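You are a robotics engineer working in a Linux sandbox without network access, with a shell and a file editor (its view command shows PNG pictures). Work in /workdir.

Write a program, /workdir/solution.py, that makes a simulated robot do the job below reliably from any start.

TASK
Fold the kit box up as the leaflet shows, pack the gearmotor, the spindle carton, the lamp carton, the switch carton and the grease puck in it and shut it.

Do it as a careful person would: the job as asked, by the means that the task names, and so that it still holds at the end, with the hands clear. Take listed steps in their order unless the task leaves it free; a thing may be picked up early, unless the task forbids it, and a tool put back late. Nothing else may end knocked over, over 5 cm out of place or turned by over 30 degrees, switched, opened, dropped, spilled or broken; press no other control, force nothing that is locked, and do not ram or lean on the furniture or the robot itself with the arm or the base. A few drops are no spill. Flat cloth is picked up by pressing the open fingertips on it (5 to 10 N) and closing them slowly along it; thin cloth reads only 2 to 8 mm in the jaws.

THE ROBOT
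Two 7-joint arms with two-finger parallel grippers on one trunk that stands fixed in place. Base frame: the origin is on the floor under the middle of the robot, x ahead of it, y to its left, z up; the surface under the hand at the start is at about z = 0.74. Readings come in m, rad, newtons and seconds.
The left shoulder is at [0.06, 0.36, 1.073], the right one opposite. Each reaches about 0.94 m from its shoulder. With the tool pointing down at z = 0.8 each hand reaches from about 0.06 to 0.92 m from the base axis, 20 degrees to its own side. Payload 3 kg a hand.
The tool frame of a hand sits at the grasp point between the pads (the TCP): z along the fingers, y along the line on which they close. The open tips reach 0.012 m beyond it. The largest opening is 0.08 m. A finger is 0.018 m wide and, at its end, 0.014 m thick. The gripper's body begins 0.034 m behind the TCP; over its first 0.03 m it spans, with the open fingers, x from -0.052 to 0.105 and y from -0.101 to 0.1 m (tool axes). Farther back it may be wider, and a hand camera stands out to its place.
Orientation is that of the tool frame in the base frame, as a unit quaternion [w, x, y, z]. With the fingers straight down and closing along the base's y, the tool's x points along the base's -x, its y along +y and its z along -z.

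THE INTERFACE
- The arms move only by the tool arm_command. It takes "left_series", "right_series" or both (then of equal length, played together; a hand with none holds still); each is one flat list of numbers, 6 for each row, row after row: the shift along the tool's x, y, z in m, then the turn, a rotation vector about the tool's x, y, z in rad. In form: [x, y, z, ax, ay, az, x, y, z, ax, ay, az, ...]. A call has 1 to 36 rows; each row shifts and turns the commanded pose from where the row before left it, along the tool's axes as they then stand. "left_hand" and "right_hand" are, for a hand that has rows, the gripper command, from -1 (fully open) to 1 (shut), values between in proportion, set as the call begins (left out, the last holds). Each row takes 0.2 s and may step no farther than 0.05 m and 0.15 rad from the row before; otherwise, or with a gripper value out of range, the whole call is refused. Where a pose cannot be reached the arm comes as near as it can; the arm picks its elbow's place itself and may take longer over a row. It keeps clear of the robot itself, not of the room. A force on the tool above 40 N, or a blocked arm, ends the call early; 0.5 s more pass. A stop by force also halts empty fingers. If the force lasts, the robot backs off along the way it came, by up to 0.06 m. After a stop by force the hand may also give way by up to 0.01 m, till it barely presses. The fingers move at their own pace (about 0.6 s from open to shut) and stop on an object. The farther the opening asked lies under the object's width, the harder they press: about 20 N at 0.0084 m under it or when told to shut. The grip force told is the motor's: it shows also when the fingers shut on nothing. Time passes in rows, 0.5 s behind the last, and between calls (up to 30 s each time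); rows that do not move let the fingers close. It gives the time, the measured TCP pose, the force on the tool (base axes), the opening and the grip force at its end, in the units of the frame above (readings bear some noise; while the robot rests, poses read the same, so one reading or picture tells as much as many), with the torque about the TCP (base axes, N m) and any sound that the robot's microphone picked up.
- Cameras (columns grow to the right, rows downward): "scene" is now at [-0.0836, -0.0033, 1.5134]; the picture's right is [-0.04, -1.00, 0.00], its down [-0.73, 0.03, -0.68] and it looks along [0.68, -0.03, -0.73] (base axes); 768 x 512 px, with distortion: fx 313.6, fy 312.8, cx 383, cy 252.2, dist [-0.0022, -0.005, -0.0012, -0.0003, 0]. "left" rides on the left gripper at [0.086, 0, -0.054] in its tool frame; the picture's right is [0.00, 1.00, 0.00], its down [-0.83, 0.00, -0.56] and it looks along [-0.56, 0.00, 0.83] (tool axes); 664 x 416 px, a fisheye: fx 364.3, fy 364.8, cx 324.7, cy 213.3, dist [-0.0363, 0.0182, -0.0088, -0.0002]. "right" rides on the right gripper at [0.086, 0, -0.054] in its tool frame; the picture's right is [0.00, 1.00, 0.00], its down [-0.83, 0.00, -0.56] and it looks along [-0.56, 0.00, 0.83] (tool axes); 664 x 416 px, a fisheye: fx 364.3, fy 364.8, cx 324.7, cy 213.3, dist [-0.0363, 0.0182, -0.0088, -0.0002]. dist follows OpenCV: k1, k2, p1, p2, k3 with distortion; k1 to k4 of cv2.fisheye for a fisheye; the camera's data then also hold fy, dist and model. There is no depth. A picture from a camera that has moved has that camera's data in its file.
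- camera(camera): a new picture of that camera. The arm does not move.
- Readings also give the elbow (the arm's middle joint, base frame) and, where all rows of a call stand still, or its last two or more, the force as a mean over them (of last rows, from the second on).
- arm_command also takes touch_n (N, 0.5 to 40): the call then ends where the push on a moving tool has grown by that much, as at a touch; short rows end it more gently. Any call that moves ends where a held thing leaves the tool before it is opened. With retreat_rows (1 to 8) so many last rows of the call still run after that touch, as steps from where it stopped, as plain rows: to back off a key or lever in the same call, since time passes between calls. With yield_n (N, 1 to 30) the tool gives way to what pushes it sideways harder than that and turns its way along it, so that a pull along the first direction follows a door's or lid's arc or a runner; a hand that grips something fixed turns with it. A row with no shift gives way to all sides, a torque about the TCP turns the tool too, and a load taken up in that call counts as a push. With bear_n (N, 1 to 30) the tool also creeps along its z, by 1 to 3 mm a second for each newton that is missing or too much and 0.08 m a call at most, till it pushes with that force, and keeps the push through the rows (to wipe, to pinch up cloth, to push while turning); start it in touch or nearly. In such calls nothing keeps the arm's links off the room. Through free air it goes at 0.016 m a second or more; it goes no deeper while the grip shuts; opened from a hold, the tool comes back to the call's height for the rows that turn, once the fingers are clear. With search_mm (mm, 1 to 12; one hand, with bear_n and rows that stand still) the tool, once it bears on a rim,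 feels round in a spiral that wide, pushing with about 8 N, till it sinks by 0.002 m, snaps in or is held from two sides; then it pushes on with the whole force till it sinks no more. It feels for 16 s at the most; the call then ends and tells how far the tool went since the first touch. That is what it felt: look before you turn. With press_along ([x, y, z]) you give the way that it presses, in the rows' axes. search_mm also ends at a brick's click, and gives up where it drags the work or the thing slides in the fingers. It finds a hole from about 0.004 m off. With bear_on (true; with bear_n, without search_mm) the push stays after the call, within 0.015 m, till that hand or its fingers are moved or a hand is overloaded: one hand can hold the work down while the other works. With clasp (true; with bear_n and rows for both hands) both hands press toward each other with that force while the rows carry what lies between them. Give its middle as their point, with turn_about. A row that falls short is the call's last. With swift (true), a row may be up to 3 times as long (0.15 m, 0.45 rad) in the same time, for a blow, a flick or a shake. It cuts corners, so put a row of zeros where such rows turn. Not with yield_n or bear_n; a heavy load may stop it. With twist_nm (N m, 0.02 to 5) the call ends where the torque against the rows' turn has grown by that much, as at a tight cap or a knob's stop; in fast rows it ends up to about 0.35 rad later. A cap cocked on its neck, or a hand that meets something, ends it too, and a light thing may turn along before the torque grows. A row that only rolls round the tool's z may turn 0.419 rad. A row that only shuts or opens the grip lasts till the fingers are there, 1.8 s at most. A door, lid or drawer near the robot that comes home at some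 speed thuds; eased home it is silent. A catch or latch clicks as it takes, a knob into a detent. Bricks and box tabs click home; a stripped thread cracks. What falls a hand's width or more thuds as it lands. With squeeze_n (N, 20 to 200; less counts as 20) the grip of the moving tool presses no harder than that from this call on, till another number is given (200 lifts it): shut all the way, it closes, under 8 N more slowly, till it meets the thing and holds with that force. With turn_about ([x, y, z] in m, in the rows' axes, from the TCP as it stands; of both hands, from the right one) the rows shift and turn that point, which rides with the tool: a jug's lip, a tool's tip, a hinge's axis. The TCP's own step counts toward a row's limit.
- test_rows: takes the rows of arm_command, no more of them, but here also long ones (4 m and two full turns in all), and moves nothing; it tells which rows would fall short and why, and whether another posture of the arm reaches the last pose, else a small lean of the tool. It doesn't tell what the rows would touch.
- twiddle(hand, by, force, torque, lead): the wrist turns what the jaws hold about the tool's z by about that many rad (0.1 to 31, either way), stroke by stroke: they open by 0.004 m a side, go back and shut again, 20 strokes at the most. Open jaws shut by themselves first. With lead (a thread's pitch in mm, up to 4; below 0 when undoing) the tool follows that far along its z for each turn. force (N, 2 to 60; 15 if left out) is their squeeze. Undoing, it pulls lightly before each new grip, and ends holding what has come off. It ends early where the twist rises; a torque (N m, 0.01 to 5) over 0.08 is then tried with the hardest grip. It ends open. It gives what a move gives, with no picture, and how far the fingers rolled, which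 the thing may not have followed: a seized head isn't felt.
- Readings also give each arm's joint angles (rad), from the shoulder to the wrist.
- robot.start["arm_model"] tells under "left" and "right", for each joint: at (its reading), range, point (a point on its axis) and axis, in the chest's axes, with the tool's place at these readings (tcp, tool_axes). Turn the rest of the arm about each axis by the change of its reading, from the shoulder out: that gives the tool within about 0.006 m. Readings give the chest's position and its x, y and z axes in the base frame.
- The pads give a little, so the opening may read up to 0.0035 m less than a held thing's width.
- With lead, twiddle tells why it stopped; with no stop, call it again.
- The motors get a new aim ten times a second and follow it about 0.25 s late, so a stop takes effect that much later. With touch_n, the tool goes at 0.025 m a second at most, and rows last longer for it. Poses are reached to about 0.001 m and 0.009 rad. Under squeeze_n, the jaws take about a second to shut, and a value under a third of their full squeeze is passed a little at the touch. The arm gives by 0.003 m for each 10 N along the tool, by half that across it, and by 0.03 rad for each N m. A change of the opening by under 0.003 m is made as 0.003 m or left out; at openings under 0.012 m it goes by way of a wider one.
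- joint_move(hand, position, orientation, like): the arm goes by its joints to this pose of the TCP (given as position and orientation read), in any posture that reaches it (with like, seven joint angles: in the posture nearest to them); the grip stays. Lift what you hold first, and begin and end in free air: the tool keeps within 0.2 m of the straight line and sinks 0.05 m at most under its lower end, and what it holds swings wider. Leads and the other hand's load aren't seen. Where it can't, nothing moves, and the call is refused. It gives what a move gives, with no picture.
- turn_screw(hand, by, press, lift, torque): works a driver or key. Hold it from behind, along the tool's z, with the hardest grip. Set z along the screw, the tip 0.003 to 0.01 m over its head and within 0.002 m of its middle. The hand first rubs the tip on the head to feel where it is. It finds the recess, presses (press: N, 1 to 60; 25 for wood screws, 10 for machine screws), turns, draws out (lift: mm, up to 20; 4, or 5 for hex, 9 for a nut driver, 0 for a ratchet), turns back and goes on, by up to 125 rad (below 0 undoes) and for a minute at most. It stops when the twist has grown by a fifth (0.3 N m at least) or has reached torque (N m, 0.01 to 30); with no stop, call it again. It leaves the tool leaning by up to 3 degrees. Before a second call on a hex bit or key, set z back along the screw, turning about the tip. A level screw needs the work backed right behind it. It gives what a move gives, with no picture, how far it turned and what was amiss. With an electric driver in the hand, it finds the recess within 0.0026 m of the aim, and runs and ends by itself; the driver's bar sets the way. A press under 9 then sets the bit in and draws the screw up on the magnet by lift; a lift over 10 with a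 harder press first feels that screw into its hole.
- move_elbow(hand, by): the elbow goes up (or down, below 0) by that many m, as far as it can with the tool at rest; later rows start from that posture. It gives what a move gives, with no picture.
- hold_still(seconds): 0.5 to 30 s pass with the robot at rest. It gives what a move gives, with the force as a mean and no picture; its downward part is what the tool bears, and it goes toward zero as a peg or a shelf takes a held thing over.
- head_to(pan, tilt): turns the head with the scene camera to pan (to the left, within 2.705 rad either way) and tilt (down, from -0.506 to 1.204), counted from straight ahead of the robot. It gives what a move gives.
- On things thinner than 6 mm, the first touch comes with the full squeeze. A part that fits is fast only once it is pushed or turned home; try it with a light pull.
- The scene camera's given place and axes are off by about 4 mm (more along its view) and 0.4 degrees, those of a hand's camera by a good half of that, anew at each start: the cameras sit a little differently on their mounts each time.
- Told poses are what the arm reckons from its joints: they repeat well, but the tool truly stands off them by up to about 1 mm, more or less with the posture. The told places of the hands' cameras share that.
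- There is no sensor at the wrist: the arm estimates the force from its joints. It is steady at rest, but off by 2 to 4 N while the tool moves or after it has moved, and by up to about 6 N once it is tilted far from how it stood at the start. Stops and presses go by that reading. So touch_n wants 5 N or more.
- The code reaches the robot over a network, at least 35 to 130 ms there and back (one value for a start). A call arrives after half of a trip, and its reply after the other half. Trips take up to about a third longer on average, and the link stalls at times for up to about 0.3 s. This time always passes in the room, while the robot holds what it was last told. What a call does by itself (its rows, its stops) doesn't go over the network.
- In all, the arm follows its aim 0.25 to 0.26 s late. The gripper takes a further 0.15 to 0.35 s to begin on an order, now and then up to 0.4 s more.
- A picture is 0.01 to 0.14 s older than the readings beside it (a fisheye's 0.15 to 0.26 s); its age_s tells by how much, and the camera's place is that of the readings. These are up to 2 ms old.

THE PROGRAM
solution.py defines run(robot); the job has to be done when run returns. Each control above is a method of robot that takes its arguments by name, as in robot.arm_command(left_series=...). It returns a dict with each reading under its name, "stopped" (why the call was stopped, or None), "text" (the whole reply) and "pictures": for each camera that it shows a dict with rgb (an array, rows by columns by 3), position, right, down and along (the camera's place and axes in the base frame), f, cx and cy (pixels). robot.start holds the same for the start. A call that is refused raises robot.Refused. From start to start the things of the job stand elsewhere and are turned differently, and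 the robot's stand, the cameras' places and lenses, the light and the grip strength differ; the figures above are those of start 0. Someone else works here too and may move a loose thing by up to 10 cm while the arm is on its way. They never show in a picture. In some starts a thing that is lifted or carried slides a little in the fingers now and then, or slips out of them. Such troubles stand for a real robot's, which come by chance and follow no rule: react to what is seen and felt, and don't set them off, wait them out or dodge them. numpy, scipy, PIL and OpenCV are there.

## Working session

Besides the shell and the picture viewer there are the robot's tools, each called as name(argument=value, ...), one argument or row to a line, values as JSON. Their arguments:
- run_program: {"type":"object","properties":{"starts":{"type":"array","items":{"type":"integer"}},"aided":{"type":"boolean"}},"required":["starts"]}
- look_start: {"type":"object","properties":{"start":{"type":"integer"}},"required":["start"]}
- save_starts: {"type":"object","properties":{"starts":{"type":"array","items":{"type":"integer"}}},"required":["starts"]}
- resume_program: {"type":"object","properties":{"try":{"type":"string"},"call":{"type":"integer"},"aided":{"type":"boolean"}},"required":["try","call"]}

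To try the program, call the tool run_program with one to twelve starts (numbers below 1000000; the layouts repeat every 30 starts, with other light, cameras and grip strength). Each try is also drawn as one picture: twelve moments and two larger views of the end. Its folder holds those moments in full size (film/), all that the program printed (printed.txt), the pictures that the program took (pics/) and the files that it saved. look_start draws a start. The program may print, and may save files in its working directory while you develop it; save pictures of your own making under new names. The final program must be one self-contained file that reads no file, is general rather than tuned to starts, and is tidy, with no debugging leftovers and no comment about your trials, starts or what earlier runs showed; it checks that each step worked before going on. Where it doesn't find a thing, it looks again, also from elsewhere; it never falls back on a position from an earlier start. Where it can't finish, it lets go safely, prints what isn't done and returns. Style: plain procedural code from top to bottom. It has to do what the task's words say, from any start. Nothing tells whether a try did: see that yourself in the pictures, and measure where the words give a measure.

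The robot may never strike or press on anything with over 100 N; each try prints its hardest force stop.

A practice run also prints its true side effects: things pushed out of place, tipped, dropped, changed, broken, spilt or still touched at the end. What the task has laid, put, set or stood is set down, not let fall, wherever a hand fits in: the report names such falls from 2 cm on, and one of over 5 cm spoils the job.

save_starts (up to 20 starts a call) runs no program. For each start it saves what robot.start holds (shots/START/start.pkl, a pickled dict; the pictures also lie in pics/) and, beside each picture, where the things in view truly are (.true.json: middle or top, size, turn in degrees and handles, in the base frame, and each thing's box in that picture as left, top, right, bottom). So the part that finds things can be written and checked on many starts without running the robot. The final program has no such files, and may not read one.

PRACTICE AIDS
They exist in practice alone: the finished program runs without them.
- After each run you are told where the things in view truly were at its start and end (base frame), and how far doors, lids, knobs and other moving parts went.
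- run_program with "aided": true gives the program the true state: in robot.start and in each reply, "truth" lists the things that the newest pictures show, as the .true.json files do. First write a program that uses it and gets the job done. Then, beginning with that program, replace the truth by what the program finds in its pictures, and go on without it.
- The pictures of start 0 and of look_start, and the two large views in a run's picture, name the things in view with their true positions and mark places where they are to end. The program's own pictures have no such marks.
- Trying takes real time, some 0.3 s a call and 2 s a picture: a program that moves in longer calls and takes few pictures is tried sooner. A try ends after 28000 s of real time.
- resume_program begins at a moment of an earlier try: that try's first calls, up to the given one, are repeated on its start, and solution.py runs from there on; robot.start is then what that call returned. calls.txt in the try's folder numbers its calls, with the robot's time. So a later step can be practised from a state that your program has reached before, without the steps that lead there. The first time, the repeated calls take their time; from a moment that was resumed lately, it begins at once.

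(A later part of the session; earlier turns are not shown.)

```bash
cd /workdir && wc -l src/*.py && cat src/1_head.py src/2_see.py
```

```text
  251 src/1_head.py
  353 src/2_see.py
   97 src/3_parts.py
  288 src/4_carry.py
  309 src/5_fold.py
  222 src/6_run.py
   94 src/dev.py
 1614 total
"""Fold the kit box as the leaflet shows, pack the five parts in it and shut it.

Lengths are in mm and angles in degrees. A pose is a pair (position, rotation matrix).

The table frame is the robot's base frame with z counted from the table top. Where the box
lies with its lid toward the robot's right, that frame is mirrored and the hands swap names,
so that the steps always have the lid under the LEFT hand and the front wall under the RIGHT.

The box frame has its origin under the middle of the box's base, y toward the lid and, once
the box is squared up, x away from the robot.
"""
import re
from itertools import product

import cv2
import numpy as np
from scipy.optimize import least_squares
from scipy.spatial.transform import Rotation

LEFT, RIGHT = HANDS = ("left", "right")
OUTWARD = {LEFT: 1, RIGHT: -1}
TABLE_TOP = 740.0
SHOULDER = np.array([60.0, 360.0, 333.0])
UP = np.array([0.0, 0.0, 1.0])
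DOWN = np.diag([-1.0, 1.0, -1.0])

OPEN = 80.0
FINGER = 13.5
TIP = np.array([0.0, 0.0, 12.0])
BOARD = 3.0

state = {}


class Unfinished(Exception):
    """A step that could not be brought about."""


# ---------------------------------------------------------------- geometry

def sin(angle):
    return np.sin(np.radians(angle))


def cos(angle):
    return np.cos(np.radians(angle))


def wrap(angle, period=360.0):
    return (angle + period / 2) % period - period / 2


def heading(angle):
    return np.array([cos(angle), sin(angle), 0.0])


def turn(axis, angle):
    return Rotation.from_rotvec(np.radians(angle) * np.asarray(axis, float)).as_matrix()


def tool(yaw, lean_x=0.0, lean_y=0.0):
    """Fingers down, turned by yaw (0: camera toward the robot), the wrist leaning to +x, +y."""
    return turn([0, 1, 0], lean_x) @ turn([1, 0, 0], -lean_y) @ turn(UP, yaw) @ DOWN


def tip_corner(rotation, direction, opening=0.0):
    """The part of the fingertips, in tool axes, that lies farthest along a direction."""
    corners = np.array([[x, y * (opening / 2 + FINGER), TIP[2]] for x in (-9, 9) for y in (-1, 1)])
    reach = corners @ (rotation.T @ direction)
    return corners[reach > reach.max() - 0.3].mean(0)


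def frame_of(place):
    """The frame of something that lies on the table at (x, y, yaw)."""
    return np.array([place[0], place[1], 0.0]), turn(UP, place[2])


def at(point, rotation, part=(0.0, 0.0, 0.0), place=None):
    """The tool pose that brings a part of the tool to a point given in the box frame."""
    origin, axes = frame_of(state["box"] if place is None else place)
    return origin + axes @ (np.asarray(point, float) - rotation @ np.asarray(part)), axes @ rotation


def where(hand, part=(0.0, 0.0, 0.0)):
    """Where a part of the tool is now, in the box frame."""
    origin, axes = frame_of(state["box"])
    position, rotation = measured(hand)
    return axes.T @ (position + rotation @ np.asarray(part) - origin)


def shifted(pose, shift):
    return pose[0] + np.asarray(shift, float), pose[1]


def between(a, b, share):
    spin = Rotation.from_matrix(a[1].T @ b[1]).as_rotvec()
    return a[0] + (b[0] - a[0]) * share, a[1] @ Rotation.from_rotvec(spin * share).as_matrix()


# ---------------------------------------------------------------- moving the arms

def arm(hand):
    """The robot's own name for a hand."""
    return hand if state["mirror"][1] > 0 else HANDS[1 - HANDS.index(hand)]


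def reading(hand, what):
    return state["reply"][f"{arm(hand)}_{what}"]


def measured(hand):
    mirror = state["mirror"]
    w, x, y, z = reading(hand, "orientation")
    position = np.asarray(reading(hand, "position")) * 1000 * mirror - TABLE_TOP * UP
    return position, Rotation.from_quat([x, y, z, w]).as_matrix() * np.outer(mirror, mirror)


def rows_along(start, path):
    rows = []
    for pose in path:
        rows += list(start[1].T @ (pose[0] - start[0]) / 1000 * state["mirror"])
        spin = Rotation.from_matrix(start[1].T @ pose[1]).as_rotvec()
        rows += list(spin * state["mirror"] * state["mirror"][1])
        start = pose
    return [float(value) for value in rows]


def subdivide(ways, step, spin):
    """Paths of equal length for the hands, through their waypoints, in small enough steps."""
    paths = {hand: [] for hand in ways}
    last = state["aim"]
    for i in range(max(len(way) for way in ways.values())):
        goal = {hand: way[min(i, len(way) - 1)] for hand, way in ways.items()}
        need = [max(np.linalg.norm(goal[hand][0] - last[hand][0]) / step,
                    np.degrees(Rotation.from_matrix(last[hand][1].T @ goal[hand][1]).magnitude()) / spin)
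                for hand in ways]
        count = max(1, int(np.ceil(max(need) - 1e-6)))
        for hand in ways:
            paths[hand] += [between(last[hand], goal[hand], (k + 1) / count) for k in range(count)]
        last = goal
    return paths


def move(goals, openings=None, step=40.0, spin=7.5, retries=3, **options):
    """Take the hands through poses, going on after a brief force peak. True if they got there."""
    ways = {hand: way if isinstance(way, list) else [way] for hand, way in goals.items()}
    options.update({f"{arm(hand)}_hand": float(1 - 2 * opening / OPEN)
                    for hand, opening in (openings or {}).items()})
    paths = subdivide(ways, step, spin)
    while any(paths.values()):
        before = dict(state["aim"])
        series = {f"{arm(hand)}_series": rows_along(before[hand], path[:36]) for hand, path in paths.items()}
        reply = state["reply"] = state["robot"].arm_command(**series, **options)
        state["heard"] += reply["text"]
        if reply["stopped"]:
            state["aim"] = {hand: measured(hand) for hand in HANDS}
            if not retries or "touch_n" in options or "left the tool" in reply["stopped"]:
                return False
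            retries -= 1
            row = re.search(r"row (\d+)", reply["stopped"])
            again = max(0, int(row.group(1)) - 3) if row else 0
            ways = {hand: paths[hand][again:] if hand in paths else [before[hand]] for hand in HANDS}
            paths = subdivide(ways, min(step, 10.0), spin)
        elif "out of reach" in reply["text"]:
            state["aim"].update({hand: measured(hand) for hand in paths})
            return False
        else:
            state["aim"].update({hand: path[:36][-1] for hand, path in paths.items()})
            paths = {hand: path[36:] for hand, path in paths.items()}
    return True


def yaw_of(hand, rotation):
    """The tool's yaw, counted within the range that this hand's wrist covers."""
    middle = -60 * OUTWARD[hand]
    return middle + wrap(np.degrees(np.arctan2(-rotation[0, 1], rotation[1, 1])) - middle)


def travel(goals, height, openings=None, **options):
    """Go up to a height, across and straight down to each hand's pose."""
    ways = {}
    for hand, goal in goals.items():
        start, end = [shifted(pose, max(0.0, height - pose[0][2]) * UP) for pose in (state["aim"][hand], goal)]
        position, rotation = between(start, end, 0.5)
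        yaws = yaw_of(hand, start[1]), yaw_of(hand, end[1])
        if abs(yaws[0] - yaws[1]) > 100:
            rotation = tool(np.mean(yaws))
        apart = [0, 60 * OUTWARD[hand] * (len(goals) - 1), 0]
        ways[hand] = [start, (position + apart, rotation), end, goal]
    return move(ways, openings, **options)


def wait(seconds):
    state["reply"] = state["robot"].hold_still(seconds=seconds)


def straighten_arm(hand):
    """Bring an arm whose elbow has wandered back into an upright plane, the tool staying put."""
    position, rotation = state["aim"][hand]
    mirror = state["mirror"]
    x, y, z, w = Rotation.from_matrix(rotation * np.outer(mirror, mirror)).as_quat().tolist()
    for _ in range(4):
        joints = [float(angle) for angle in reading(hand, "joint angles")]
        if abs(joints[2]) < 0.25:
            return
        try:
            state["reply"] = state["robot"].joint_move(
                hand=arm(hand), position=((position + TABLE_TOP * UP) * mirror / 1000).tolist(), orientation=[w, x, y, z],
                like=[joints[0] + joints[2], joints[1], 0.0, joints[3], 0.0, joints[5], joints[6]])
        except state["robot"].Refused:
            return
        if state["reply"]["stopped"]:
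            state["aim"] = {name: measured(name) for name in HANDS}
            return


def rest_at(poses, height):
    travel(poses, height)
    move(poses, {hand: OPEN for hand in poses})
    for hand in poses:
        straighten_arm(hand)


def parked(hand):
    """High and wide, where the arm hides nothing on the table from the head."""
    return np.array([450.0, 420.0 * OUTWARD[hand], 350.0]), tool(-90 * OUTWARD[hand])


def watching(hand, yaw=None):
    """Over its end of the box, with the camera looking along the box."""
    yaw = -90 * OUTWARD[hand] if yaw is None else yaw
    return at([0, 85 + 255 * OUTWARD[hand], 235], tool(yaw), place=state["station"])


def begin(robot):
    state.clear()
    state.update(robot=robot, reply=robot.start, mirror=np.ones(3), heard="", angles={}, items={},
                 mounts={name: np.zeros(6) for name in HANDS + ("scene",)})
    state["aim"] = {hand: measured(hand) for hand in HANDS}


def take_picture(camera):
    """A picture with its camera's place in the table frame and its axes as columns."""
    name = arm(camera) if camera in HANDS else camera
    picture = dict(state["robot"].camera(camera=name)["pictures"][name], camera=camera)
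    picture["origin"] = np.asarray(picture["position"]) * 1000 * state["mirror"] - TABLE_TOP * UP
    picture["axes"] = (np.array([picture["right"], picture["down"], picture["along"]]) * state["mirror"]).T
    picture["hands"] = {hand: (*measured(hand), reading(hand, "width") * 1000) for hand in HANDS}
    return picture


# ---------------------------------------------------------------- cameras and the plan of the table

CELL = 3.0
PLAN_X, PLAN_Y = np.arange(180, 1260, CELL), np.arange(-930, 930, CELL)
PLAN = np.stack(np.meshgrid(PLAN_X, PLAN_Y, [0.0], indexing="ij"), -1)[:, :, 0]


def project(picture, points, mount=None):
    """Pixels of points in the table frame. The mount is the camera's error of place and axes."""
    mount = state["mounts"][picture["camera"]] if mount is None else mount
    local = ((points - picture["origin"]) @ picture["axes"] + mount[:3]) @ turn(mount[3:], 1.0)
    x, y, z = np.moveaxis(local, -1, 0)
    k = picture["dist"]
    if picture["model"] == "fisheye":
        radius = np.hypot(x, y) + 1e-9
        angle = np.arctan2(radius, z)
        a2 = np.minimum(angle, 1.2) ** 2
        gain = angle * (1 + a2 * (k[0] + a2 * (k[1] + a2 * (k[2] + a2 * k[3])))) / radius
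        u, v = x * gain, y * gain
    else:
        x, y = x / np.maximum(z, 1.0), y / np.maximum(z, 1.0)
        r2 = np.minimum(x * x + y * y, 4.0)
        gain = 1 + r2 * (k[0] + r2 * (k[1] + r2 * k[4]))
        u = x * gain + 2 * k[2] * x * y + k[3] * (r2 + 2 * x * x)
        v = y * gain + 2 * k[3] * x * y + k[2] * (r2 + 2 * y * y)
    return np.stack([u * picture["f"] + picture["cx"], v * picture["fy"] + picture["cy"]], -1)


def sample(image, pixels):
    pixels = pixels.astype(np.float32)
    return cv2.remap(image.astype(np.float32), pixels[..., 0], pixels[..., 1], cv2.INTER_LINEAR)


def in_picture(picture, pixels, margin=4):
    rows, columns = picture["rgb"].shape[:2]
    return ((pixels > margin) & (pixels < np.array([columns, rows]) - 1 - margin)).all(-1)


def cast(picture, points):
    """The spots of the table top that these points hide from a camera."""
    origin = picture["origin"]
    return origin + (points - origin) * origin[2] / np.maximum(origin[2] - points[..., 2:], 5.0)


def cells(points):
    """Column and row in the plan."""
    return (points[..., 1::-1] - [PLAN_Y[0], PLAN_X[0]]) / CELL


def drawn(polygons):
    """The cells of the plan that lie in any of the polygons."""
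    mask = np.zeros(PLAN.shape[:2], np.uint8)
    for polygon in polygons:
        cv2.fillPoly(mask, [np.round(np.clip(cells(polygon), -3000, 3000) * 8).astype(np.int32)], 1, shift=3)
    return mask > 0


def value_at(plan, points):
    column, row = np.moveaxis(np.round(cells(points)).astype(int), -1, 0)
    return plan[np.clip(row, 0, plan.shape[0] - 1), np.clip(column, 0, plan.shape[1] - 1)]


def distance_to(mask):
    return cv2.distanceTransform((~mask).astype(np.uint8), cv2.DIST_L2, 5) * CELL


def block(xs, ys, zs):
    return np.array([[x, y, z] for x in xs for y in ys for z in zs], float)


def hull(points):
    return cv2.convexHull(points[:, :2].astype(np.float32))[:, 0].astype(float)


def lay_out(picture):
    """Add to a picture its view of the plan and the cells that it sees past the hands."""
    pixels = project(picture, PLAN)
    picture["plan"] = sample(picture["rgb"], pixels)
    picture["grey"] = cv2.GaussianBlur(picture["rgb"].astype(np.float32).mean(2), (0, 0), 0.6)
    blue = np.log(cv2.GaussianBlur(picture["rgb"][..., 2].astype(np.float32), (0, 0), 0.6) + 10)
    picture["edges"] = cv2.GaussianBlur(cv2.morphologyEx(blue, cv2.MORPH_GRADIENT, np.ones((3, 3))).clip(0, 0.5), (0, 0), 1.2)
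    hidden = []
    for hand, (position, rotation, opening) in picture["hands"].items():
        parts = [block((-14, 14), (side * (opening / 2 - 3), side * (opening / 2 + 30)), (-36, 15)) for side in (-1, 1)]
        if picture["camera"] == "scene":
            parts += [block((-55, 55), (-105, 105), (-210, -30)), block((0, 115), (-25, 25), (-100, -40))]
        hidden += [hull(cast(picture, part @ rotation.T + position)) for part in parts]
    picture["seen"] = in_picture(picture, pixels) & ~drawn(hidden)
    return picture


def find_table(picture):
    """The table's near edge and its two ends, as the first steps in shade from its middle."""
    shade = np.log(picture["plan"] + 8)
    rise = np.median((shade[4:] - shade[:-4]).mean(2)[:, abs(PLAN_Y) < 550], axis=1)
    near = PLAN_X[2:-2][np.argmax(rise * (PLAN_X[2:-2] < 600))]
    rows = (PLAN_X > near + 40) & (PLAN_X < near + 450)
    change = abs(np.median((shade[:, 6:] - shade[:, :-6])[rows], axis=0)).max(1)
    ends = []
    for side in (-1, 1):
        outward = [i for i in np.argsort(side * PLAN_Y[3:-3]) if side * PLAN_Y[3 + i] > 500]
        ends.append(PLAN_Y[3 + outward[np.argmax(change[outward] > 0.09)]])
    state["edge"] = near
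    state["table"] = (PLAN[..., 0] > near) & (PLAN[..., 0] < near + 600) & (PLAN[..., 1] > ends[0]) & (PLAN[..., 1] < ends[1])


def table_colour(picture):
    colours = picture["plan"][picture["seen"] & state["table"]]
    level = colours.mean(1)
    return np.median(colours[level <= 1.3 * np.percentile(level, 25)], axis=0)


def card_evidence(picture):
    """For each cell from -1 (bare table) to 1 (as light as card); 0 where nothing can be told."""
    lighter = np.log((picture["plan"].mean(2) + 1) / table_colour(picture).mean())
    return np.clip((lighter - 0.4) / 0.25, -1, 1) * picture["seen"]


# ---------------------------------------------------------------- the card: its model and where it is

def across(outline):
    return [(-x, y) for x, y in outline][::-1]


def both_halves(outline):
    return outline + across(outline)


SIDE = [(96.5, -98), (144.5, -98), (144.5, 98), (96.5, 98)]
FRONT_EAR = [(98, -158.5), (132, -158.5), (142.5, -139), (142.5, -98), (98, -98)]
BACK_EAR = [(98, 98), (143, 98), (143, 134), (132, 152.5), (98, 152.5)]
WING = [(92, 154), (105, 161), (116, 171.5), (124, 184), (132, 201), (132, 321), (92, 336)]
INNER_WALL = [(38, -202.5), (39, -205), (69, -205), (70, -202.5), (91, -202.5), (93.3, -156.5)]

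# name: the panel it hangs on, a point of that hinge, the heading away from the hinge, flat outline
PANELS = {
    "base": (None, (0, 0), 0, both_halves([(96.5, -101.5), (96.5, 101.5)])),
    "far side": ("base", (96.5, 0), 0, SIDE),
    "near side": ("base", (-96.5, 0), 180, across(SIDE)),
    "far front ear": ("far side", (0, -98.2), -90, FRONT_EAR),
    "near front ear": ("near side", (0, -98.2), -90, across(FRONT_EAR)),
    "far back ear": ("far side", (0, 98.2), 90, BACK_EAR),
    "near back ear": ("near side", (0, 98.2), 90, across(BACK_EAR)),
    "front wall": ("base", (0, -101.5), -90, both_halves([(96.5, -149.6), (96.5, -101.5)])),
    "wall top": ("front wall", (0, -149.6), -90, both_halves([(93, -156.5), (93, -149.6)])),
    "inner wall": ("wall top", (0, -156.5), -90, both_halves(INNER_WALL)),
    "back wall": ("base", (0, 101.5), 90, both_halves([(96.5, 101.5), (96.5, 149.5)])),
    "lid": ("back wall", (0, 149.5), 90, both_halves([(92, 149.5), (92, 342.5)])),
    "far wing": ("lid", (92, 0), 0, WING),
    "near wing": ("lid", (-92, 0), 180, across(WING)),
    "flap": ("lid", (0, 342.5), 90, both_halves([(88, 342.5), (76, 382.5)])),
}
HINGES = list(PANELS)[1:]


def rim_of(outline):
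    """Points round a panel, each with a step along the rim, one outward and one to its face."""
    corners = np.c_[outline, np.full(len(outline), BOARD / 2)]
    rim = []
    for a, b in zip(corners, np.roll(corners, -1, 0)):
        length = np.linalg.norm(b - a)
        along = (b - a) / length
        for share in np.linspace(0, 1, int(length / 7) + 2)[1:-1]:
            rim.append(a + (b - a) * share + np.array([0 * UP, along, np.cross(along, UP), BOARD / 2 * UP]))
    return np.reshape(rim, (-1, 4, 3))


RIMS = {name: rim_of(panel[3]) for name, panel in PANELS.items()}


def panel_frames(place, angles):
    frames = {"base": frame_of(place)}
    for name in HINGES:
        parent, point, direction, _ = PANELS[name]
        origin, axes = frames[parent]
        pivot = np.array([*point, BOARD / 2])
        bend = turn(heading(direction - 90), angles.get(name, 0.0))
        frames[name] = origin + axes @ (pivot - bend @ pivot), axes @ bend
    return frames


def outlines(place, angles):
    return [np.c_[PANELS[name][3], np.full(len(PANELS[name][3]), BOARD / 2)] @ axes.T + origin
            for name, (origin, axes) in panel_frames(place, angles).items()]


def rims(place, angles):
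    return np.concatenate([RIMS[name] @ axes.T + origin for name, (origin, axes) in panel_frames(place, angles).items()])


def search_box(picture, yaws):
    """The place of the card, in its present shape, from anywhere on the table."""
    evidence = card_evidence(picture)[::2, ::2].astype(np.float32)
    middle = PLAN[PLAN.shape[0] // 4 * 2, PLAN.shape[1] // 4 * 2]
    best = (-np.inf, None)
    for yaw in yaws:
        shape = drawn([cast(picture, outline) for outline in outlines((*middle[:2], yaw), state["angles"])])
        pattern = (shape * 2.0 - (distance_to(shape) < 20))[::2, ::2].astype(np.float32)
        score = cv2.filter2D(evidence, -1, pattern, anchor=(PLAN.shape[1] // 4, PLAN.shape[0] // 4),
                             borderType=cv2.BORDER_CONSTANT) * state["table"][::2, ::2]
        if score.max() > best[0]:
            row, column = np.unravel_index(score.argmax(), score.shape)
            best = score.max(), np.array([PLAN_X[2 * row], PLAN_Y[2 * column], yaw], float)
    return best[1]


def find_edges(picture, place, angles, reach):
    """Match the card's outline with steps from light to dark, up to reach mm from it.

    Gives the numbers of the rim points that should show, which of them did, the picture's
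    direction out of the card at each, and where along that direction its middle plane was seen.
    """
    rim = rims(place, angles)
    spots = cast(picture, rim[:, :2])
    sideways = np.cross(spots[:, 1] - spots[:, 0], UP)
    sideways /= np.linalg.norm(sideways, axis=1, keepdims=True) + 1e-9
    covered = drawn([cast(picture, outline) for outline in outlines(place, angles)]).astype(int)
    side = value_at(covered, spots[:, 0] - 5 * sideways) - value_at(covered, spots[:, 0] + 5 * sideways)
    sideways *= side[:, None]
    free = np.all([value_at(picture["seen"] & ~covered.astype(bool), spots[:, 0] + d * sideways) for d in (5, 10)], axis=0)
    numbers = np.flatnonzero((side != 0) & free & value_at(state["bare"], spots[:, 0]))
    if len(numbers) < 5:
        return numbers, np.zeros(len(numbers), bool), np.zeros((len(numbers), 2)), np.zeros(len(numbers))
    rim, pixels = rim[numbers], project(picture, rim[numbers])
    normal = (pixels[:, 1] - pixels[:, 0]) @ [[0, 1], [-1, 0]]
    normal /= np.linalg.norm(normal, axis=1, keepdims=True) + 1e-9
    scale = ((project(picture, (spots[:, 0] + sideways)[numbers]) - pixels[:, 0]) * normal).sum(1)
    normal *= np.sign(scale)[:, None]
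    cut_hidden = ((rim[:, 2] - rim[:, 0]) * (picture["origin"] - rim[:, 0])).sum(1) < 0
    bulge = abs(((pixels[:, 3] - pixels[:, 0]) * normal).sum(1)) * cut_hidden
    steps = np.arange(-30, 30.1, 0.5)
    profile = sample(picture["grey"], pixels[:, :1] + (steps + bulge[:, None])[..., None] * normal[:, None])
    contrast = np.log((np.roll(profile, 3, 1) + 10) / (np.roll(profile, -3, 1) + 10))
    contrast[abs(steps) > np.clip(reach * abs(scale), 1.5, 24)[:, None]] = 0
    peak = contrast.argmax(1)
    fall = np.maximum(np.roll(profile, 1, 1) - np.roll(profile, -1, 1), 0) ** 2
    fall *= abs(np.arange(len(steps)) - peak[:, None]) <= 5
    offset = (fall * steps).sum(1) / (fall.sum(1) + 1e-6)
    return numbers, contrast.max(1) > 0.2, normal, (pixels[:, 0] * normal).sum(1) + offset


def fit_box(pictures, reaches=(12, 6, 3), calibrate=False):
    """Fit the box's place, and perhaps the cameras' mounts, to the outline in the pictures.

    Gives the share of the expected outline that was found where the fit puts it.
    """
    cameras = sorted({picture["camera"] for picture in pictures}) if calibrate else []
    values = np.r_[state["box"], np.zeros(len(pictures)), np.ravel([state["mounts"][camera] for camera in cameras])]
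    spread = np.r_[30, 30, 10, np.full(len(pictures), 0.5),
                   np.ravel([np.array([2.2, 2.2, 2.2, 0.22, 0.22, 0.22]) * (2 if c == "scene" else 1) for c in cameras])]
    expected = values.copy()

    def unpack(values):
        place, glare, mounts = np.split(values, [3, 3 + len(pictures)])
        return place, glare, {**state["mounts"], **dict(zip(cameras, mounts.reshape(-1, 6)))}

    def misses(values, edges):
        place, glare, mounts = unpack(values)
        points = rims(place, state["angles"])[:, 0]
        return np.concatenate([
            (project(picture, points[numbers], mounts[picture["camera"]]) * normal).sum(1) + wider - seen
            for picture, wider, (numbers, _, normal, seen) in zip(pictures, glare, edges)])

    for reach in reaches:
        edges = [find_edges(picture, state["box"], state["angles"], reach) for picture in pictures]
        found = np.concatenate([edge[1] for edge in edges])
        for _ in range(3):
            miss = misses(values, edges)
            slopes = np.array([(misses(values + 0.01 * unit, edges) - miss) / 0.01 for unit in np.eye(len(values))])
            weight = 0.5 * found / (1 + (miss / (reach / 4)) ** 2) ** 2
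            values = values - np.linalg.solve((slopes * weight) @ slopes.T + np.diag(spread ** -2.0),
                                              (slopes * weight) @ miss + (values - expected) / spread ** 2)
        state["box"], _, state["mounts"] = unpack(values)
    return (found & (abs(misses(values, edges)) < 1.5)).sum() / max(len(found), 40)


# The creases of the front panels bend together: in one way when lifted, in another when rolled over.
TOGETHER = {"front wall": {"front wall": 1.0, "wall top": 0.62, "inner wall": 0.15},
            "inner wall": {"front wall": 1.0, "wall top": 1.0, "inner wall": 1.0}}


def bent(name, angle):
    return {**state["angles"], **{hinge: share * angle for hinge, share in TOGETHER.get(name, {name: 1.0}).items()}}


def hangs_on(name, hinges):
    return name in hinges or name is not None and hangs_on(PANELS[name][0], hinges)


def fit_hinge(pictures, name, angles, others=({},)):
    """Of these angles, take the one that lays the rims of the panels that it moves on edges in the pictures."""
    moving = [panel for panel in HINGES if hangs_on(panel, TOGETHER.get(name, [name, *others[0]]))]
    shapes = [{**bent(name, angle), **other} for angle in angles for other in others]
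    points = np.array([np.concatenate([RIMS[panel][:, 0] @ axes.T + origin for panel, (origin, axes)
                                       in panel_frames(state["box"], shape).items() if panel in moving])
                       for shape in shapes])
    score = sum(((sample(picture["edges"], project(picture, points)) - 0.15)
                 * value_at(picture["seen"], cast(picture, points))).sum(1) for picture in pictures)
    state["angles"] = shapes[np.argmax(score)]


def measure_box(pictures, expected):
    """Find the box's place and the angles of some hinges, given what these should be.

    Where the outline fits badly, it starts again from the shape before, then from anywhere on
    the table. Gives the share of the outline that fits.
    """
    place, before, results = state["box"], state["angles"], []
    for name, angle in expected.items():
        state["angles"] = bent(name, angle)
    after = state["angles"]
    for shape, anywhere in ((after, False), (before, False), (after, True), (before, True)):
        state["box"], state["angles"] = place, shape
        if anywhere:
            state["box"] = search_box(pictures[0], place[2] + np.arange(-75, 76, 3))
        fit_box(pictures, (20, 10, 5))
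        for name, angle in expected.items():
            if name == "lid":
                lids, walls = np.arange(-9, 100, 3), np.arange(0, 91, 3)
                fit_hinge(pictures, name, lids[abs(lids - angle) < (60 if anywhere else 15)],
                          [{"back wall": wall} for wall in walls[abs(walls - expected["back wall"]) < (90 if anywhere else 25)]])
            elif name != "back wall":
                fit_hinge(pictures, name, np.arange(-30, angle + 35, 1.5))
        fit_box(pictures, (6, 3))
        for name in expected:
            fit_hinge(pictures, name, state["angles"][name] + np.arange(-6, 6.1, 0.5))
        results.append((fit_box(pictures, [3]), state["box"], state["angles"]))
        if results[-1][0] > 0.62:
            break
    quality, state["box"], state["angles"] = max(results, key=lambda result: result[0])
    return quality


def box_cover(picture):
    """The cells that the card hides from a camera."""
    return drawn([cast(picture, outline) for outline in outlines(state["box"], state["angles"])])


def find_fixtures(picture):
    """The cells under big light things other than the card, such as the leaflet, back from their foot."""
    light = (card_evidence(picture) > 0) & state["table"] & (distance_to(box_cover(picture)) > 8)
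    light = cv2.morphologyEx(light.astype(np.uint8), cv2.MORPH_OPEN, np.ones((5, 5)))
    count, labels, stats, _ = cv2.connectedComponentsWithStats(light)
    shapes = []
    for label in 1 + np.flatnonzero(stats[1:, cv2.CC_STAT_AREA] * CELL ** 2 > 15000):
        corners = cv2.approxPolyDP(hull(PLAN[labels == label]).astype(np.float32), 6, True)[:, 0]
        sides = np.roll(corners, -1, 0) - corners
        foot = np.argmin(sides[:, 1] + abs(sides[:, 0]))
        back = 400 * np.array([-sides[foot, 1], sides[foot, 0]]) / np.linalg.norm(sides[foot])
        shapes.append(corners[foot] + np.array([0 * back, sides[foot], sides[foot] + back, back]))
    state["fixtures"] = drawn(shapes)
    state["bare"] = state["table"] & (PLAN[..., 0] < PLAN[state["fixtures"]][:, 0].min(initial=np.inf) - 5)
```

```bash
cd /workdir && cat src/3_parts.py src/4_carry.py
```

```text
# ---------------------------------------------------------------- the parts: where they are

# name: length, width and height; hue; height of the grip; place in the box (x, y, yaw)
PARTS = {
    "gearmotor": ((66, 50, 33), 73, 17, (-37, 46, 90)),
    "spindle carton": ((54, 54, 34), -120, 24, (39, 53, 90)),
    "lamp carton": ((68, 32, 32), 79, 22, (49, -42, 90)),
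    "switch carton": ((54, 34, 22), 32, 19, (-51, -40, 0)),
    "grease puck": ((42, 42, 30), 172, 20, (4, -36, 0)),
}
COMPASS = np.array([heading(angle) for angle in range(0, 360, 12)])


def solid(name, place, size, bottom=0.0):
    """Points whose hull is the part, from some height up."""
    length, width, height = size
    ring = COMPASS * width / 2
    if name == "gearmotor":
        points = np.r_[ring + bottom * UP, ring + 20 * UP, block((-32, 32), (-4, 4), [21]), [height * UP]]
    elif name == "grease puck":
        points = np.r_[ring + bottom * UP, ring + height * UP]
    else:
        points = block((-length / 2, length / 2), (-width / 2, width / 2), (0, height))
    origin, axes = frame_of(place)
    return points @ axes.T + origin


def patches(name, picture):
    """The patches of the part's colour, with the table as the measure of grey and the labels filled in.

    Gives, for each, how far it reaches round the compass on the table top and whether it ends
    there by itself. The brass of the gearmotor has the hue of the lamp carton, but is duller.
    """
    shade = np.log((cv2.GaussianBlur(picture["rgb"].astype(np.float32), (0, 0), 0.7) + 6) / (table_colour(picture) + 6))
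    red, green, blue = np.moveaxis(shade, -1, 0)
    tint, hue = (red - green) + 1j * ((red + green) / 2 - blue), PARTS[name][1]
    mask = (abs(wrap(np.degrees(np.angle(tint)) - hue)) < (24 if 0 < hue < 90 else 40)) \
        & (abs(tint) > (0.13 if name == "gearmotor" else 0.28))
    mask = mask.astype(np.uint8)
    scale = picture["f"] / picture["origin"][2]
    for contour in cv2.findContours(mask, cv2.RETR_LIST, cv2.CHAIN_APPROX_SIMPLE)[0]:
        if cv2.contourArea(contour) < (110 * scale) ** 2:
            cv2.fillPoly(mask, [contour], 1)
    mask = cv2.morphologyEx(mask, cv2.MORPH_OPEN, cv2.getStructuringElement(cv2.MORPH_ELLIPSE, (int(3 * scale - 0.5) * 2 + 1,) * 2))
    pixels = project(picture, PLAN)
    plan = (sample(mask, pixels) > 0.5) & picture["seen"] & (distance_to(state["table"]) < 50)
    vivid, hidden = sample(abs(tint), pixels) > 0.48, distance_to(~picture["seen"])
    _, labels = cv2.connectedComponents(cv2.dilate(plan.astype(np.uint8), np.ones((3, 3))))
    counts = np.bincount(labels[plan], minlength=1)
    for label in np.argsort(-counts)[:8]:
        patch = plan & (labels == label)
        if counts[label] < 60 or 60 < hue < 90 and (vivid[patch].mean() > 0.12) == (name == "gearmotor"):
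            continue
        low, high = PLAN[patch].min(0) - 4, PLAN[patch].max(0) + 4
        spots = np.stack(np.meshgrid(np.arange(low[0], high[0]), np.arange(low[1], high[1]), [0.0]), -1)[:, :, 0]
        spots = spots[(sample(mask, project(picture, spots)) > 0.5) & value_at(distance_to(patch) < 5, spots)]
        extremes = spots[(spots @ COMPASS.T).argmax(0)]
        yield (extremes * COMPASS).sum(1), value_at(hidden, extremes) > 2 * CELL


def outline_misses(place, size, name, picture, reach, whole):
    """How far a patch reaches past the part or falls short of it, in mm at the part.

    Only the puck's lid is coloured, and the gearmotor's side may be too dark to show.
    """
    least, most = [(cast(picture, solid(name, place, size, bottom)) @ COMPASS.T).max(0)
                   for bottom in (20, 20 if name == "grease puck" else 0)]
    blur = np.clip((reach - most).mean(), 0, 1.5 * picture["origin"][2] / picture["f"])
    misses = np.maximum(reach - blur - most, 0) + np.minimum(reach - blur - least, 0) * np.where(whole, 1, 0.02)
    return misses * (1 - 0.6 * size[2] / picture["origin"][2])


def find_part(name, picture):
    """Fit the part, a carton also on its side or end, to a patch. False if nothing in the picture fits."""
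    usual, origin = PARTS[name][0], picture["origin"]
    sizes = {usual, (usual[0], usual[2], usual[1]), (usual[1], usual[2], usual[0])} if "carton" in name else {usual}
    best = (3.8 if "carton" in name else 2.8, None)
    for reach, whole in patches(name, picture):
        middle = origin + (2 * reach @ COMPASS / len(COMPASS) - origin) * (1 - 0.6 * usual[2] / origin[2])
        for size in sizes if whole.sum() > 12 else []:
            for yaw in [0] if name == "grease puck" else (0, 45, 90, 135):
                fit = least_squares(outline_misses, [*middle[:2], yaw], args=(size, name, picture, reach, whole),
                                    loss="soft_l1", f_scale=2.0, max_nfev=15)
                miss = np.sqrt(2 * fit.cost / whole.sum()) + 1.0 * (size != usual)
                if miss < best[0] and value_at(state["table"] & ~state["fixtures"], fit.x):
                    best = miss, (fit.x, size)
    state["miss"] = best[0]
    if best[1]:
        state["items"][name] = best[1]
    return bool(best[1])


def is_in_place(name, picture):
    """Seen from close by, only the near end of a part shows well: is that where it was found?"""
    place, size = state["items"][name]
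    near = COMPASS[:, :2] @ (picture["origin"][:2] - place[:2]) > 0
    return any(abs(outline_misses(place, size, name, picture, *patch))[near].mean() < 4.5 for patch in patches(name, picture))
# ---------------------------------------------------------------- picking up and setting down

# Where the hands work low down round the box: ranges of x and y in the box frame.
WORK_ROOM = [((-270, 215), (-230, 390)), ((-125, 125), (-250, 505)), ((-35, 35), (-350, 0))]


def fixture_heights():
    """The leaflet leans back from its foot."""
    return np.cumsum(state["fixtures"], axis=0).clip(0, 45) * 2.0 * CELL + 25 * state["fixtures"]


def height_map(without=None):
    """How high things stand on each cell of the plan, widened by a margin."""
    level = fixture_heights()
    for name, (place, size) in state["items"].items():
        if name != without:
            level[drawn([hull(solid(name, place, size))])] = size[2] + BOARD
    for name, (origin, axes) in panel_frames(state["box"], state["angles"]).items():
        rim = RIMS[name][:, 0]
        points = np.concatenate([rim + (rim.mean(0) - rim) * share for share in np.arange(0, 1, 0.07)]) @ axes.T + origin
        column, row = np.round(cells(points)).astype(int).T
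        np.maximum.at(level, (row.clip(0, len(PLAN_X) - 1), column.clip(0, len(PLAN_Y) - 1)), points[:, 2])
    return cv2.dilate(level.astype(np.float32), cv2.getStructuringElement(cv2.MORPH_ELLIPSE, (5, 5)))


def hand_points(opening):
    """Points of the hand in tool axes; those behind the fingertips stand out by a margin."""
    fingers = [block((-9, 0, 9), [side * (opening / 2 + y) for side in (-1, 1) for y in ys], [z])
               for ys, z in (((2, 8, FINGER), 12), ([18], -10), ([26], -22))]
    return np.concatenate(fingers + [
        block((-30, -15, 0, 15, 30), range(-105, 106, 15), [-30]), block((-55, -42), (-16, 0, 16), [-34]),
        block((75, 95, 115), (-24, -8, 8, 24), (-36, -85)), block((-55, 55), range(-100, 101, 25), [-110])])


def headroom(pose, points, level):
    spots = points @ pose[1].T + pose[0]
    return (spots[:, 2] - value_at(level, spots)).min()


def reachable(hand, pose):
    wrist = pose[0] - 207 * pose[1][:, 2] - SHOULDER * [1, OUTWARD[hand], 1]
    roll = (yaw_of(hand, pose[1]) - np.degrees(np.arctan2(wrist[1], wrist[0]))) * OUTWARD[hand]
    return np.hypot(*wrist[:2]) > 320 and np.linalg.norm(wrist) < 790 and -195 < roll < 105


def flight(hand, stops, goal, points, level, margin):
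    """Poses by way of some spots to a goal, each high enough for these points of the tool."""
    start = state["aim"][hand]
    corners = np.array([start[0], *stops, goal[0]])
    run = np.r_[0, np.cumsum(np.linalg.norm(np.diff(corners, axis=0), axis=1) + 1e-3)]
    yaws = yaw_of(hand, start[1]), yaw_of(hand, goal[1])
    leans = [(pose[0], turn(UP, -yaw) @ pose[1]) for pose, yaw in zip((start, goal), yaws)]
    steps = np.arange(2 + int(max(run[-1] / 22, abs(yaws[1] - yaws[0]) / 6)))
    path = [(np.array([np.interp(share * run[-1], run, axis) for axis in corners.T]),
             turn(UP, np.interp(share, [0, 1], yaws)) @ between(*leans, share)[1]) for share in steps / steps[-1]]
    needed = np.array([pose[0][2] + max(0, margin - headroom(pose, points, level)) for pose in path])
    return [shifted(pose, ((needed - 16 * np.maximum(abs(steps - i) - 1, 0)).max() - pose[0][2]) * UP)
            for i, pose in enumerate(path)]


def fly(hand, goal, opening):
    """Take an empty hand to a pose, well over all that stands in the way."""
    return move({hand: flight(hand, [], goal, hand_points(OPEN), height_map(), 60) + [goal]}, {hand: opening}, step=30)


def carry(name, goal):
    """Take the held part to over a tool pose, low over the table and round the lid if there is a way."""
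    grip = state["grip"]
    hand, points = grip["hand"], np.r_[hand_points(grip["width"]), grip["points"], grip["points"] * [1.4, 1.4, 1]]
    level = height_map(name)
    level += 10 * (level > 10)
    detours = [[at([side * x, y, goal[0][2]], DOWN)[0] for y in ys]
               for side in (-1, 1) for x in (150, 185, 220) for ys in ([60], [370, 60])]
    detours += [[state["aim"][hand][0] - [back, 0, 0]] for back in (60, 120)]
    paths = [flight(hand, stops, goal, points, level, 16) for stops in [[]] + detours]
    paths = paths[:1] + [path for path in paths[1:] if all(reachable(hand, pose) for pose in path)]
    brink = distance_to(~state["table"]) < 15

    def risk(path):
        spots = np.array([position for position, _ in path])
        return (spots[:, 2] + 4 * value_at(level, spots) + 1000 * value_at(brink, spots)).sum()

    return move({hand: min(paths, key=risk)}, step=30) and reading(hand, "gripper_force") > 3


def grasps(name, level):
    """The ways to take a part as (cost, hand, pose, width, opening), the best first.

    A cost under 100 means an upright grip across its width, fit for packing it.
    """
    (x, y, yaw), size = state["items"][name]
    found = []
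    turns = range(0, 360, 15) if name == "grease puck" else (0, 180) if name == "gearmotor" else range(0, 360, 90)
    for hand in HANDS:
        for angle in turns if y * OUTWARD[hand] > -150 else []:
            width = size[1] if angle % 180 == 0 else size[0]
            for lean in (0, -12, 12, -22, 22, -32, 32, -40, 40):
                pose = np.array([x, y, PARTS[name][2]]), tool(yaw + angle) @ turn([0, 1, 0], lean)
                for room in (24, 12):
                    opening = min(OPEN, width + room)
                    if reachable(hand, pose) and reachable(hand, shifted(pose, 75 * UP)) and \
                            headroom(pose, hand_points(opening), level) > 1:
                        cost = 100 * (lean != 0 or width > size[1]) + abs(lean) + 30 * (opening - width < 20) \
                            + abs(yaw_of(hand, pose[1]) + 45 * OUTWARD[hand]) / 10 + 20 * (y * OUTWARD[hand] < 0)
                        found.append((cost, hand, pose, width, opening))
    return sorted(found, key=lambda grasp: grasp[0])


def park(hands=HANDS):
    for hand in hands:
        if np.linalg.norm(state["aim"][hand][0] - parked(hand)[0]) > 1:
            fly(hand, parked(hand), OPEN)
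            straighten_arm(hand)


def survey_parts(names):
    """Find parts from the head; those that it misses, with the hands' cameras."""
    park()
    missing = list(names)
    for camera in ("scene",) + HANDS:
        if missing:
            picture = lay_out(take_picture(camera))
            missing = [name for name in missing if not find_part(name, picture)]
    if missing:
        raise Unfinished(f"the {missing[0]} is not to be seen")


def pull_nearer(name):
    """Slide a part that no grip reaches toward the robot, with a fingertip on its top."""
    (x, y, _), size = state["items"][name]
    hand = LEFT if y > 0 else RIGHT
    bearing = np.degrees(np.arctan2(SHOULDER[1] * OUTWARD[hand] - y, SHOULDER[0] - x))
    level, without, body = height_map(), height_map(name), solid(name, *state["items"][name])
    for lean, swerve, yaw in product((10, 18, 26, 34, 42), (0, 30, -30, 60, -60, 90, -90), range(0, 360, 15)):
        rotation, way = tool(yaw, lean * cos(bearing), lean * sin(bearing)), heading(bearing + swerve)
        start = [x, y, size[2]] - 5 * way - rotation @ tip_corner(rotation, -UP), rotation
        if reachable(hand, shifted(start, 30 * UP)) and all(
                reachable(hand, shifted(start, far * way)) and value_at(without, body + far * way).max() < 1
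                and headroom(shifted(start, far * way), hand_points(0)[18:], level) > 0 for far in (0, 25, 50, 75, 100)):
            break
    else:
        raise Unfinished(f"the {name} is out of reach")
    park([other for other in HANDS if other != hand])
    fly(hand, shifted(start, 20 * UP), 0)
    if not move({hand: shifted(start, -5 * UP)}, step=3, touch_n=6):
        pressed = shifted(state["aim"][hand], -3 * UP)
        move({hand: [pressed, shifted(pressed, 100 * way)]}, step=8)
    move({hand: shifted(state["aim"][hand], 30 * UP)}, step=15)
    survey_parts([name])


def is_near(pose, other):
    return np.linalg.norm(pose[0] - other[0]) < 20 and np.trace(pose[1].T @ other[1]) > 2.85


def pick_up(name):
    """Take a part, looking at it on the way down. Gives the grip, with the part's points in tool axes.

    Where a view fails, as glare can make it, the next try comes from another side.
    """
    failed = []
    for attempt in range(9):
        level = height_map(name)
        options = grasps(name, level)
        if not options:
            pull_nearer(name)
            continue
        _, hand, pose, _, opening = min(options, key=lambda grasp: grasp[0] + 60 * sum(is_near(grasp[2], f) for f in failed))
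        park([other for other in HANDS if other != hand])
        fly(hand, shifted(pose, 75 * UP), opening)
        if not find_part(name, lay_out(take_picture(hand))):
            failed.append(pose)
            survey_parts([name])
            continue
        options = [grasp for grasp in grasps(name, level) if grasp[1] == hand and grasp[4] <= opening + 1 and is_near(grasp[2], pose)]
        if not options:
            continue
        cost, _, pose, width, _ = options[0]
        move({hand: shifted(pose, 45 * UP)})
        if move({hand: pose}, step=5, touch_n=8) and (attempt > 4 or is_in_place(name, lay_out(take_picture(hand)))):
            move({hand: pose}, {hand: width - 3 if "carton" in name else width - 6})
            if abs(reading(hand, "width") * 1000 - width + 1.5) < 4 and reading(hand, "gripper_force") > 3:
                points = (solid(name, *state["items"][name]) - pose[0]) @ pose[1]
                state["grip"] = dict(name=name, hand=hand, pose=pose, width=width, upright=cost < 100, points=points)
                return state["grip"]
        failed.append(pose)
        move({hand: state["aim"][hand]}, {hand: opening})
        move({hand: shifted(pose, 75 * UP)}, step=20)
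    raise Unfinished(f"the {name} could not be gripped")


def set_down(name, goal):
    """Set the held part down at a tool pose and see where it lies. False if it did not get there.

    If it meets something too high up, it goes back to where it was taken from.
    """
    grip = state["grip"]
    hand, (x, y, yaw), size = grip["hand"], *state["items"][name]
    held = carry(name, goal)
    if held:
        move({hand: shifted(goal, min(40, state["aim"][hand][0][2] - goal[0][2]) * UP)}, step=15, touch_n=12)
        move({hand: shifted(goal, -0.5 * UP)}, step=5, touch_n=8)
        held = reading(hand, "gripper_force") > 3
    if held and measured(hand)[0][2] > goal[0][2] + 18 and goal is not grip["pose"]:
        set_down(name, grip["pose"])
        return False
    move({hand: state["aim"][hand]}, {hand: grip["width"] + 8})
    del state["grip"]
    state["items"][name] = np.r_[goal[0][:2], yaw + yaw_of(hand, goal[1]) - yaw_of(hand, grip["pose"][1])], size
    move({hand: shifted(state["aim"][hand], 75 * UP)}, step=20)
    if held:
        find_part(name, lay_out(take_picture(hand)))
    else:
        find_lost(name, hand)
    return held


def find_lost(name, hand):
    """Look for a part that slipped out: under the hand, back along its way, then from high up."""
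    if not find_part(name, lay_out(take_picture(hand))):
        survey_parts([name])


def move_aside(name, busy):
    """Set the held part down on the nearest free spot outside the busy cells."""
    grip = state["grip"]
    hand, (position, rotation) = grip["hand"], grip["pose"]
    others = drawn([hull(solid(other, *state["items"][other])) for other in state["items"] if other != name])
    level, points = height_map(name), hand_points(grip["width"] + 8)
    reach = np.linalg.norm(PLAN - SHOULDER * [1, OUTWARD[hand], 0], axis=-1)
    free = (distance_to(busy) > 56) & (distance_to(~state["table"]) > 55) & (distance_to(state["fixtures"]) > 110) \
        & (reach > 345) & (reach < 750)
    cost = np.linalg.norm(PLAN - position * [1, 1, 0], axis=-1) + 8 * np.maximum(85 - distance_to(others), 0)
    for spot in PLAN[free][np.argsort(cost[free])][::7]:
        goal = spot + position[2] * UP, rotation
        if reachable(hand, goal) and headroom(goal, points, level) > 1:
            return set_down(name, goal)
    set_down(name, grip["pose"])
    raise Unfinished(f"there is no free spot for the {name}")


def work_room(places, stations):
    """The cells that the card sweeps through these places and the hands need at these stations."""
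    shapes = [outline for place in places for outline in outlines(place, state["angles"])]
    for origin, axes in map(frame_of, places):
        shapes.append(hull(np.r_[block((-160, 160), (150, 200), [0]), block((-125, 125), [-205], [0])] @ axes.T + origin))
    for origin, axes in map(frame_of, stations):
        shapes += [hull(block(xs, ys, [0]) @ axes.T + origin) for xs, ys in WORK_ROOM]
    return drawn(shapes)


def clear(busy):
    """Move every part out of the busy cells."""
    for _ in range(12):
        gaps = distance_to(busy)
        inside = [name for name, item in state["items"].items() if value_at(gaps, solid(name, *item)).min() < 10]
        if not inside:
            return
        name = min(inside, key=lambda name: min([grasp[0] for grasp in grasps(name, height_map(name))], default=np.inf))
        pick_up(name)
        move_aside(name, busy)
    raise Unfinished("the parts could not be cleared from round the box")


def in_box(points, limit):
    origin, axes = frame_of(state["box"])
    return np.abs((points - origin) @ axes)[:, :2].max() < limit


def is_packed(name):
    return in_box(solid(name, *state["items"][name]), 97)


def spot_in_box(name):
    """The tool pose for the held part: on its place in the box, or as near to it as there is room."""
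    grip = state["grip"]
    gaps = distance_to(drawn([hull(solid(other, *item)) for other, item in state["items"].items() if other != name]))
    rim = rim_of(hull(np.r_[hand_points(grip["width"] + 8)[:18], grip["points"]]))[:, 0]
    spots = block(range(-120, 121, 3), range(-120, 121, 3), (0, 90))
    for shift in spots[np.argsort(np.linalg.norm(spots * [1, 1, 0.2], axis=1))]:
        x, y, yaw = PARTS[name][3] + shift
        pose = at([x, y, grip["pose"][0][2] + BOARD], tool(-(yaw % 180) * OUTWARD[grip["hand"]]))
        points = np.r_[rim, rim / 2] @ pose[1].T + pose[0]
        if in_box(points, 86) and value_at(gaps, points).min() > 2:
            return pose
    raise Unfinished(f"there is no room for the {name} in the box")
```

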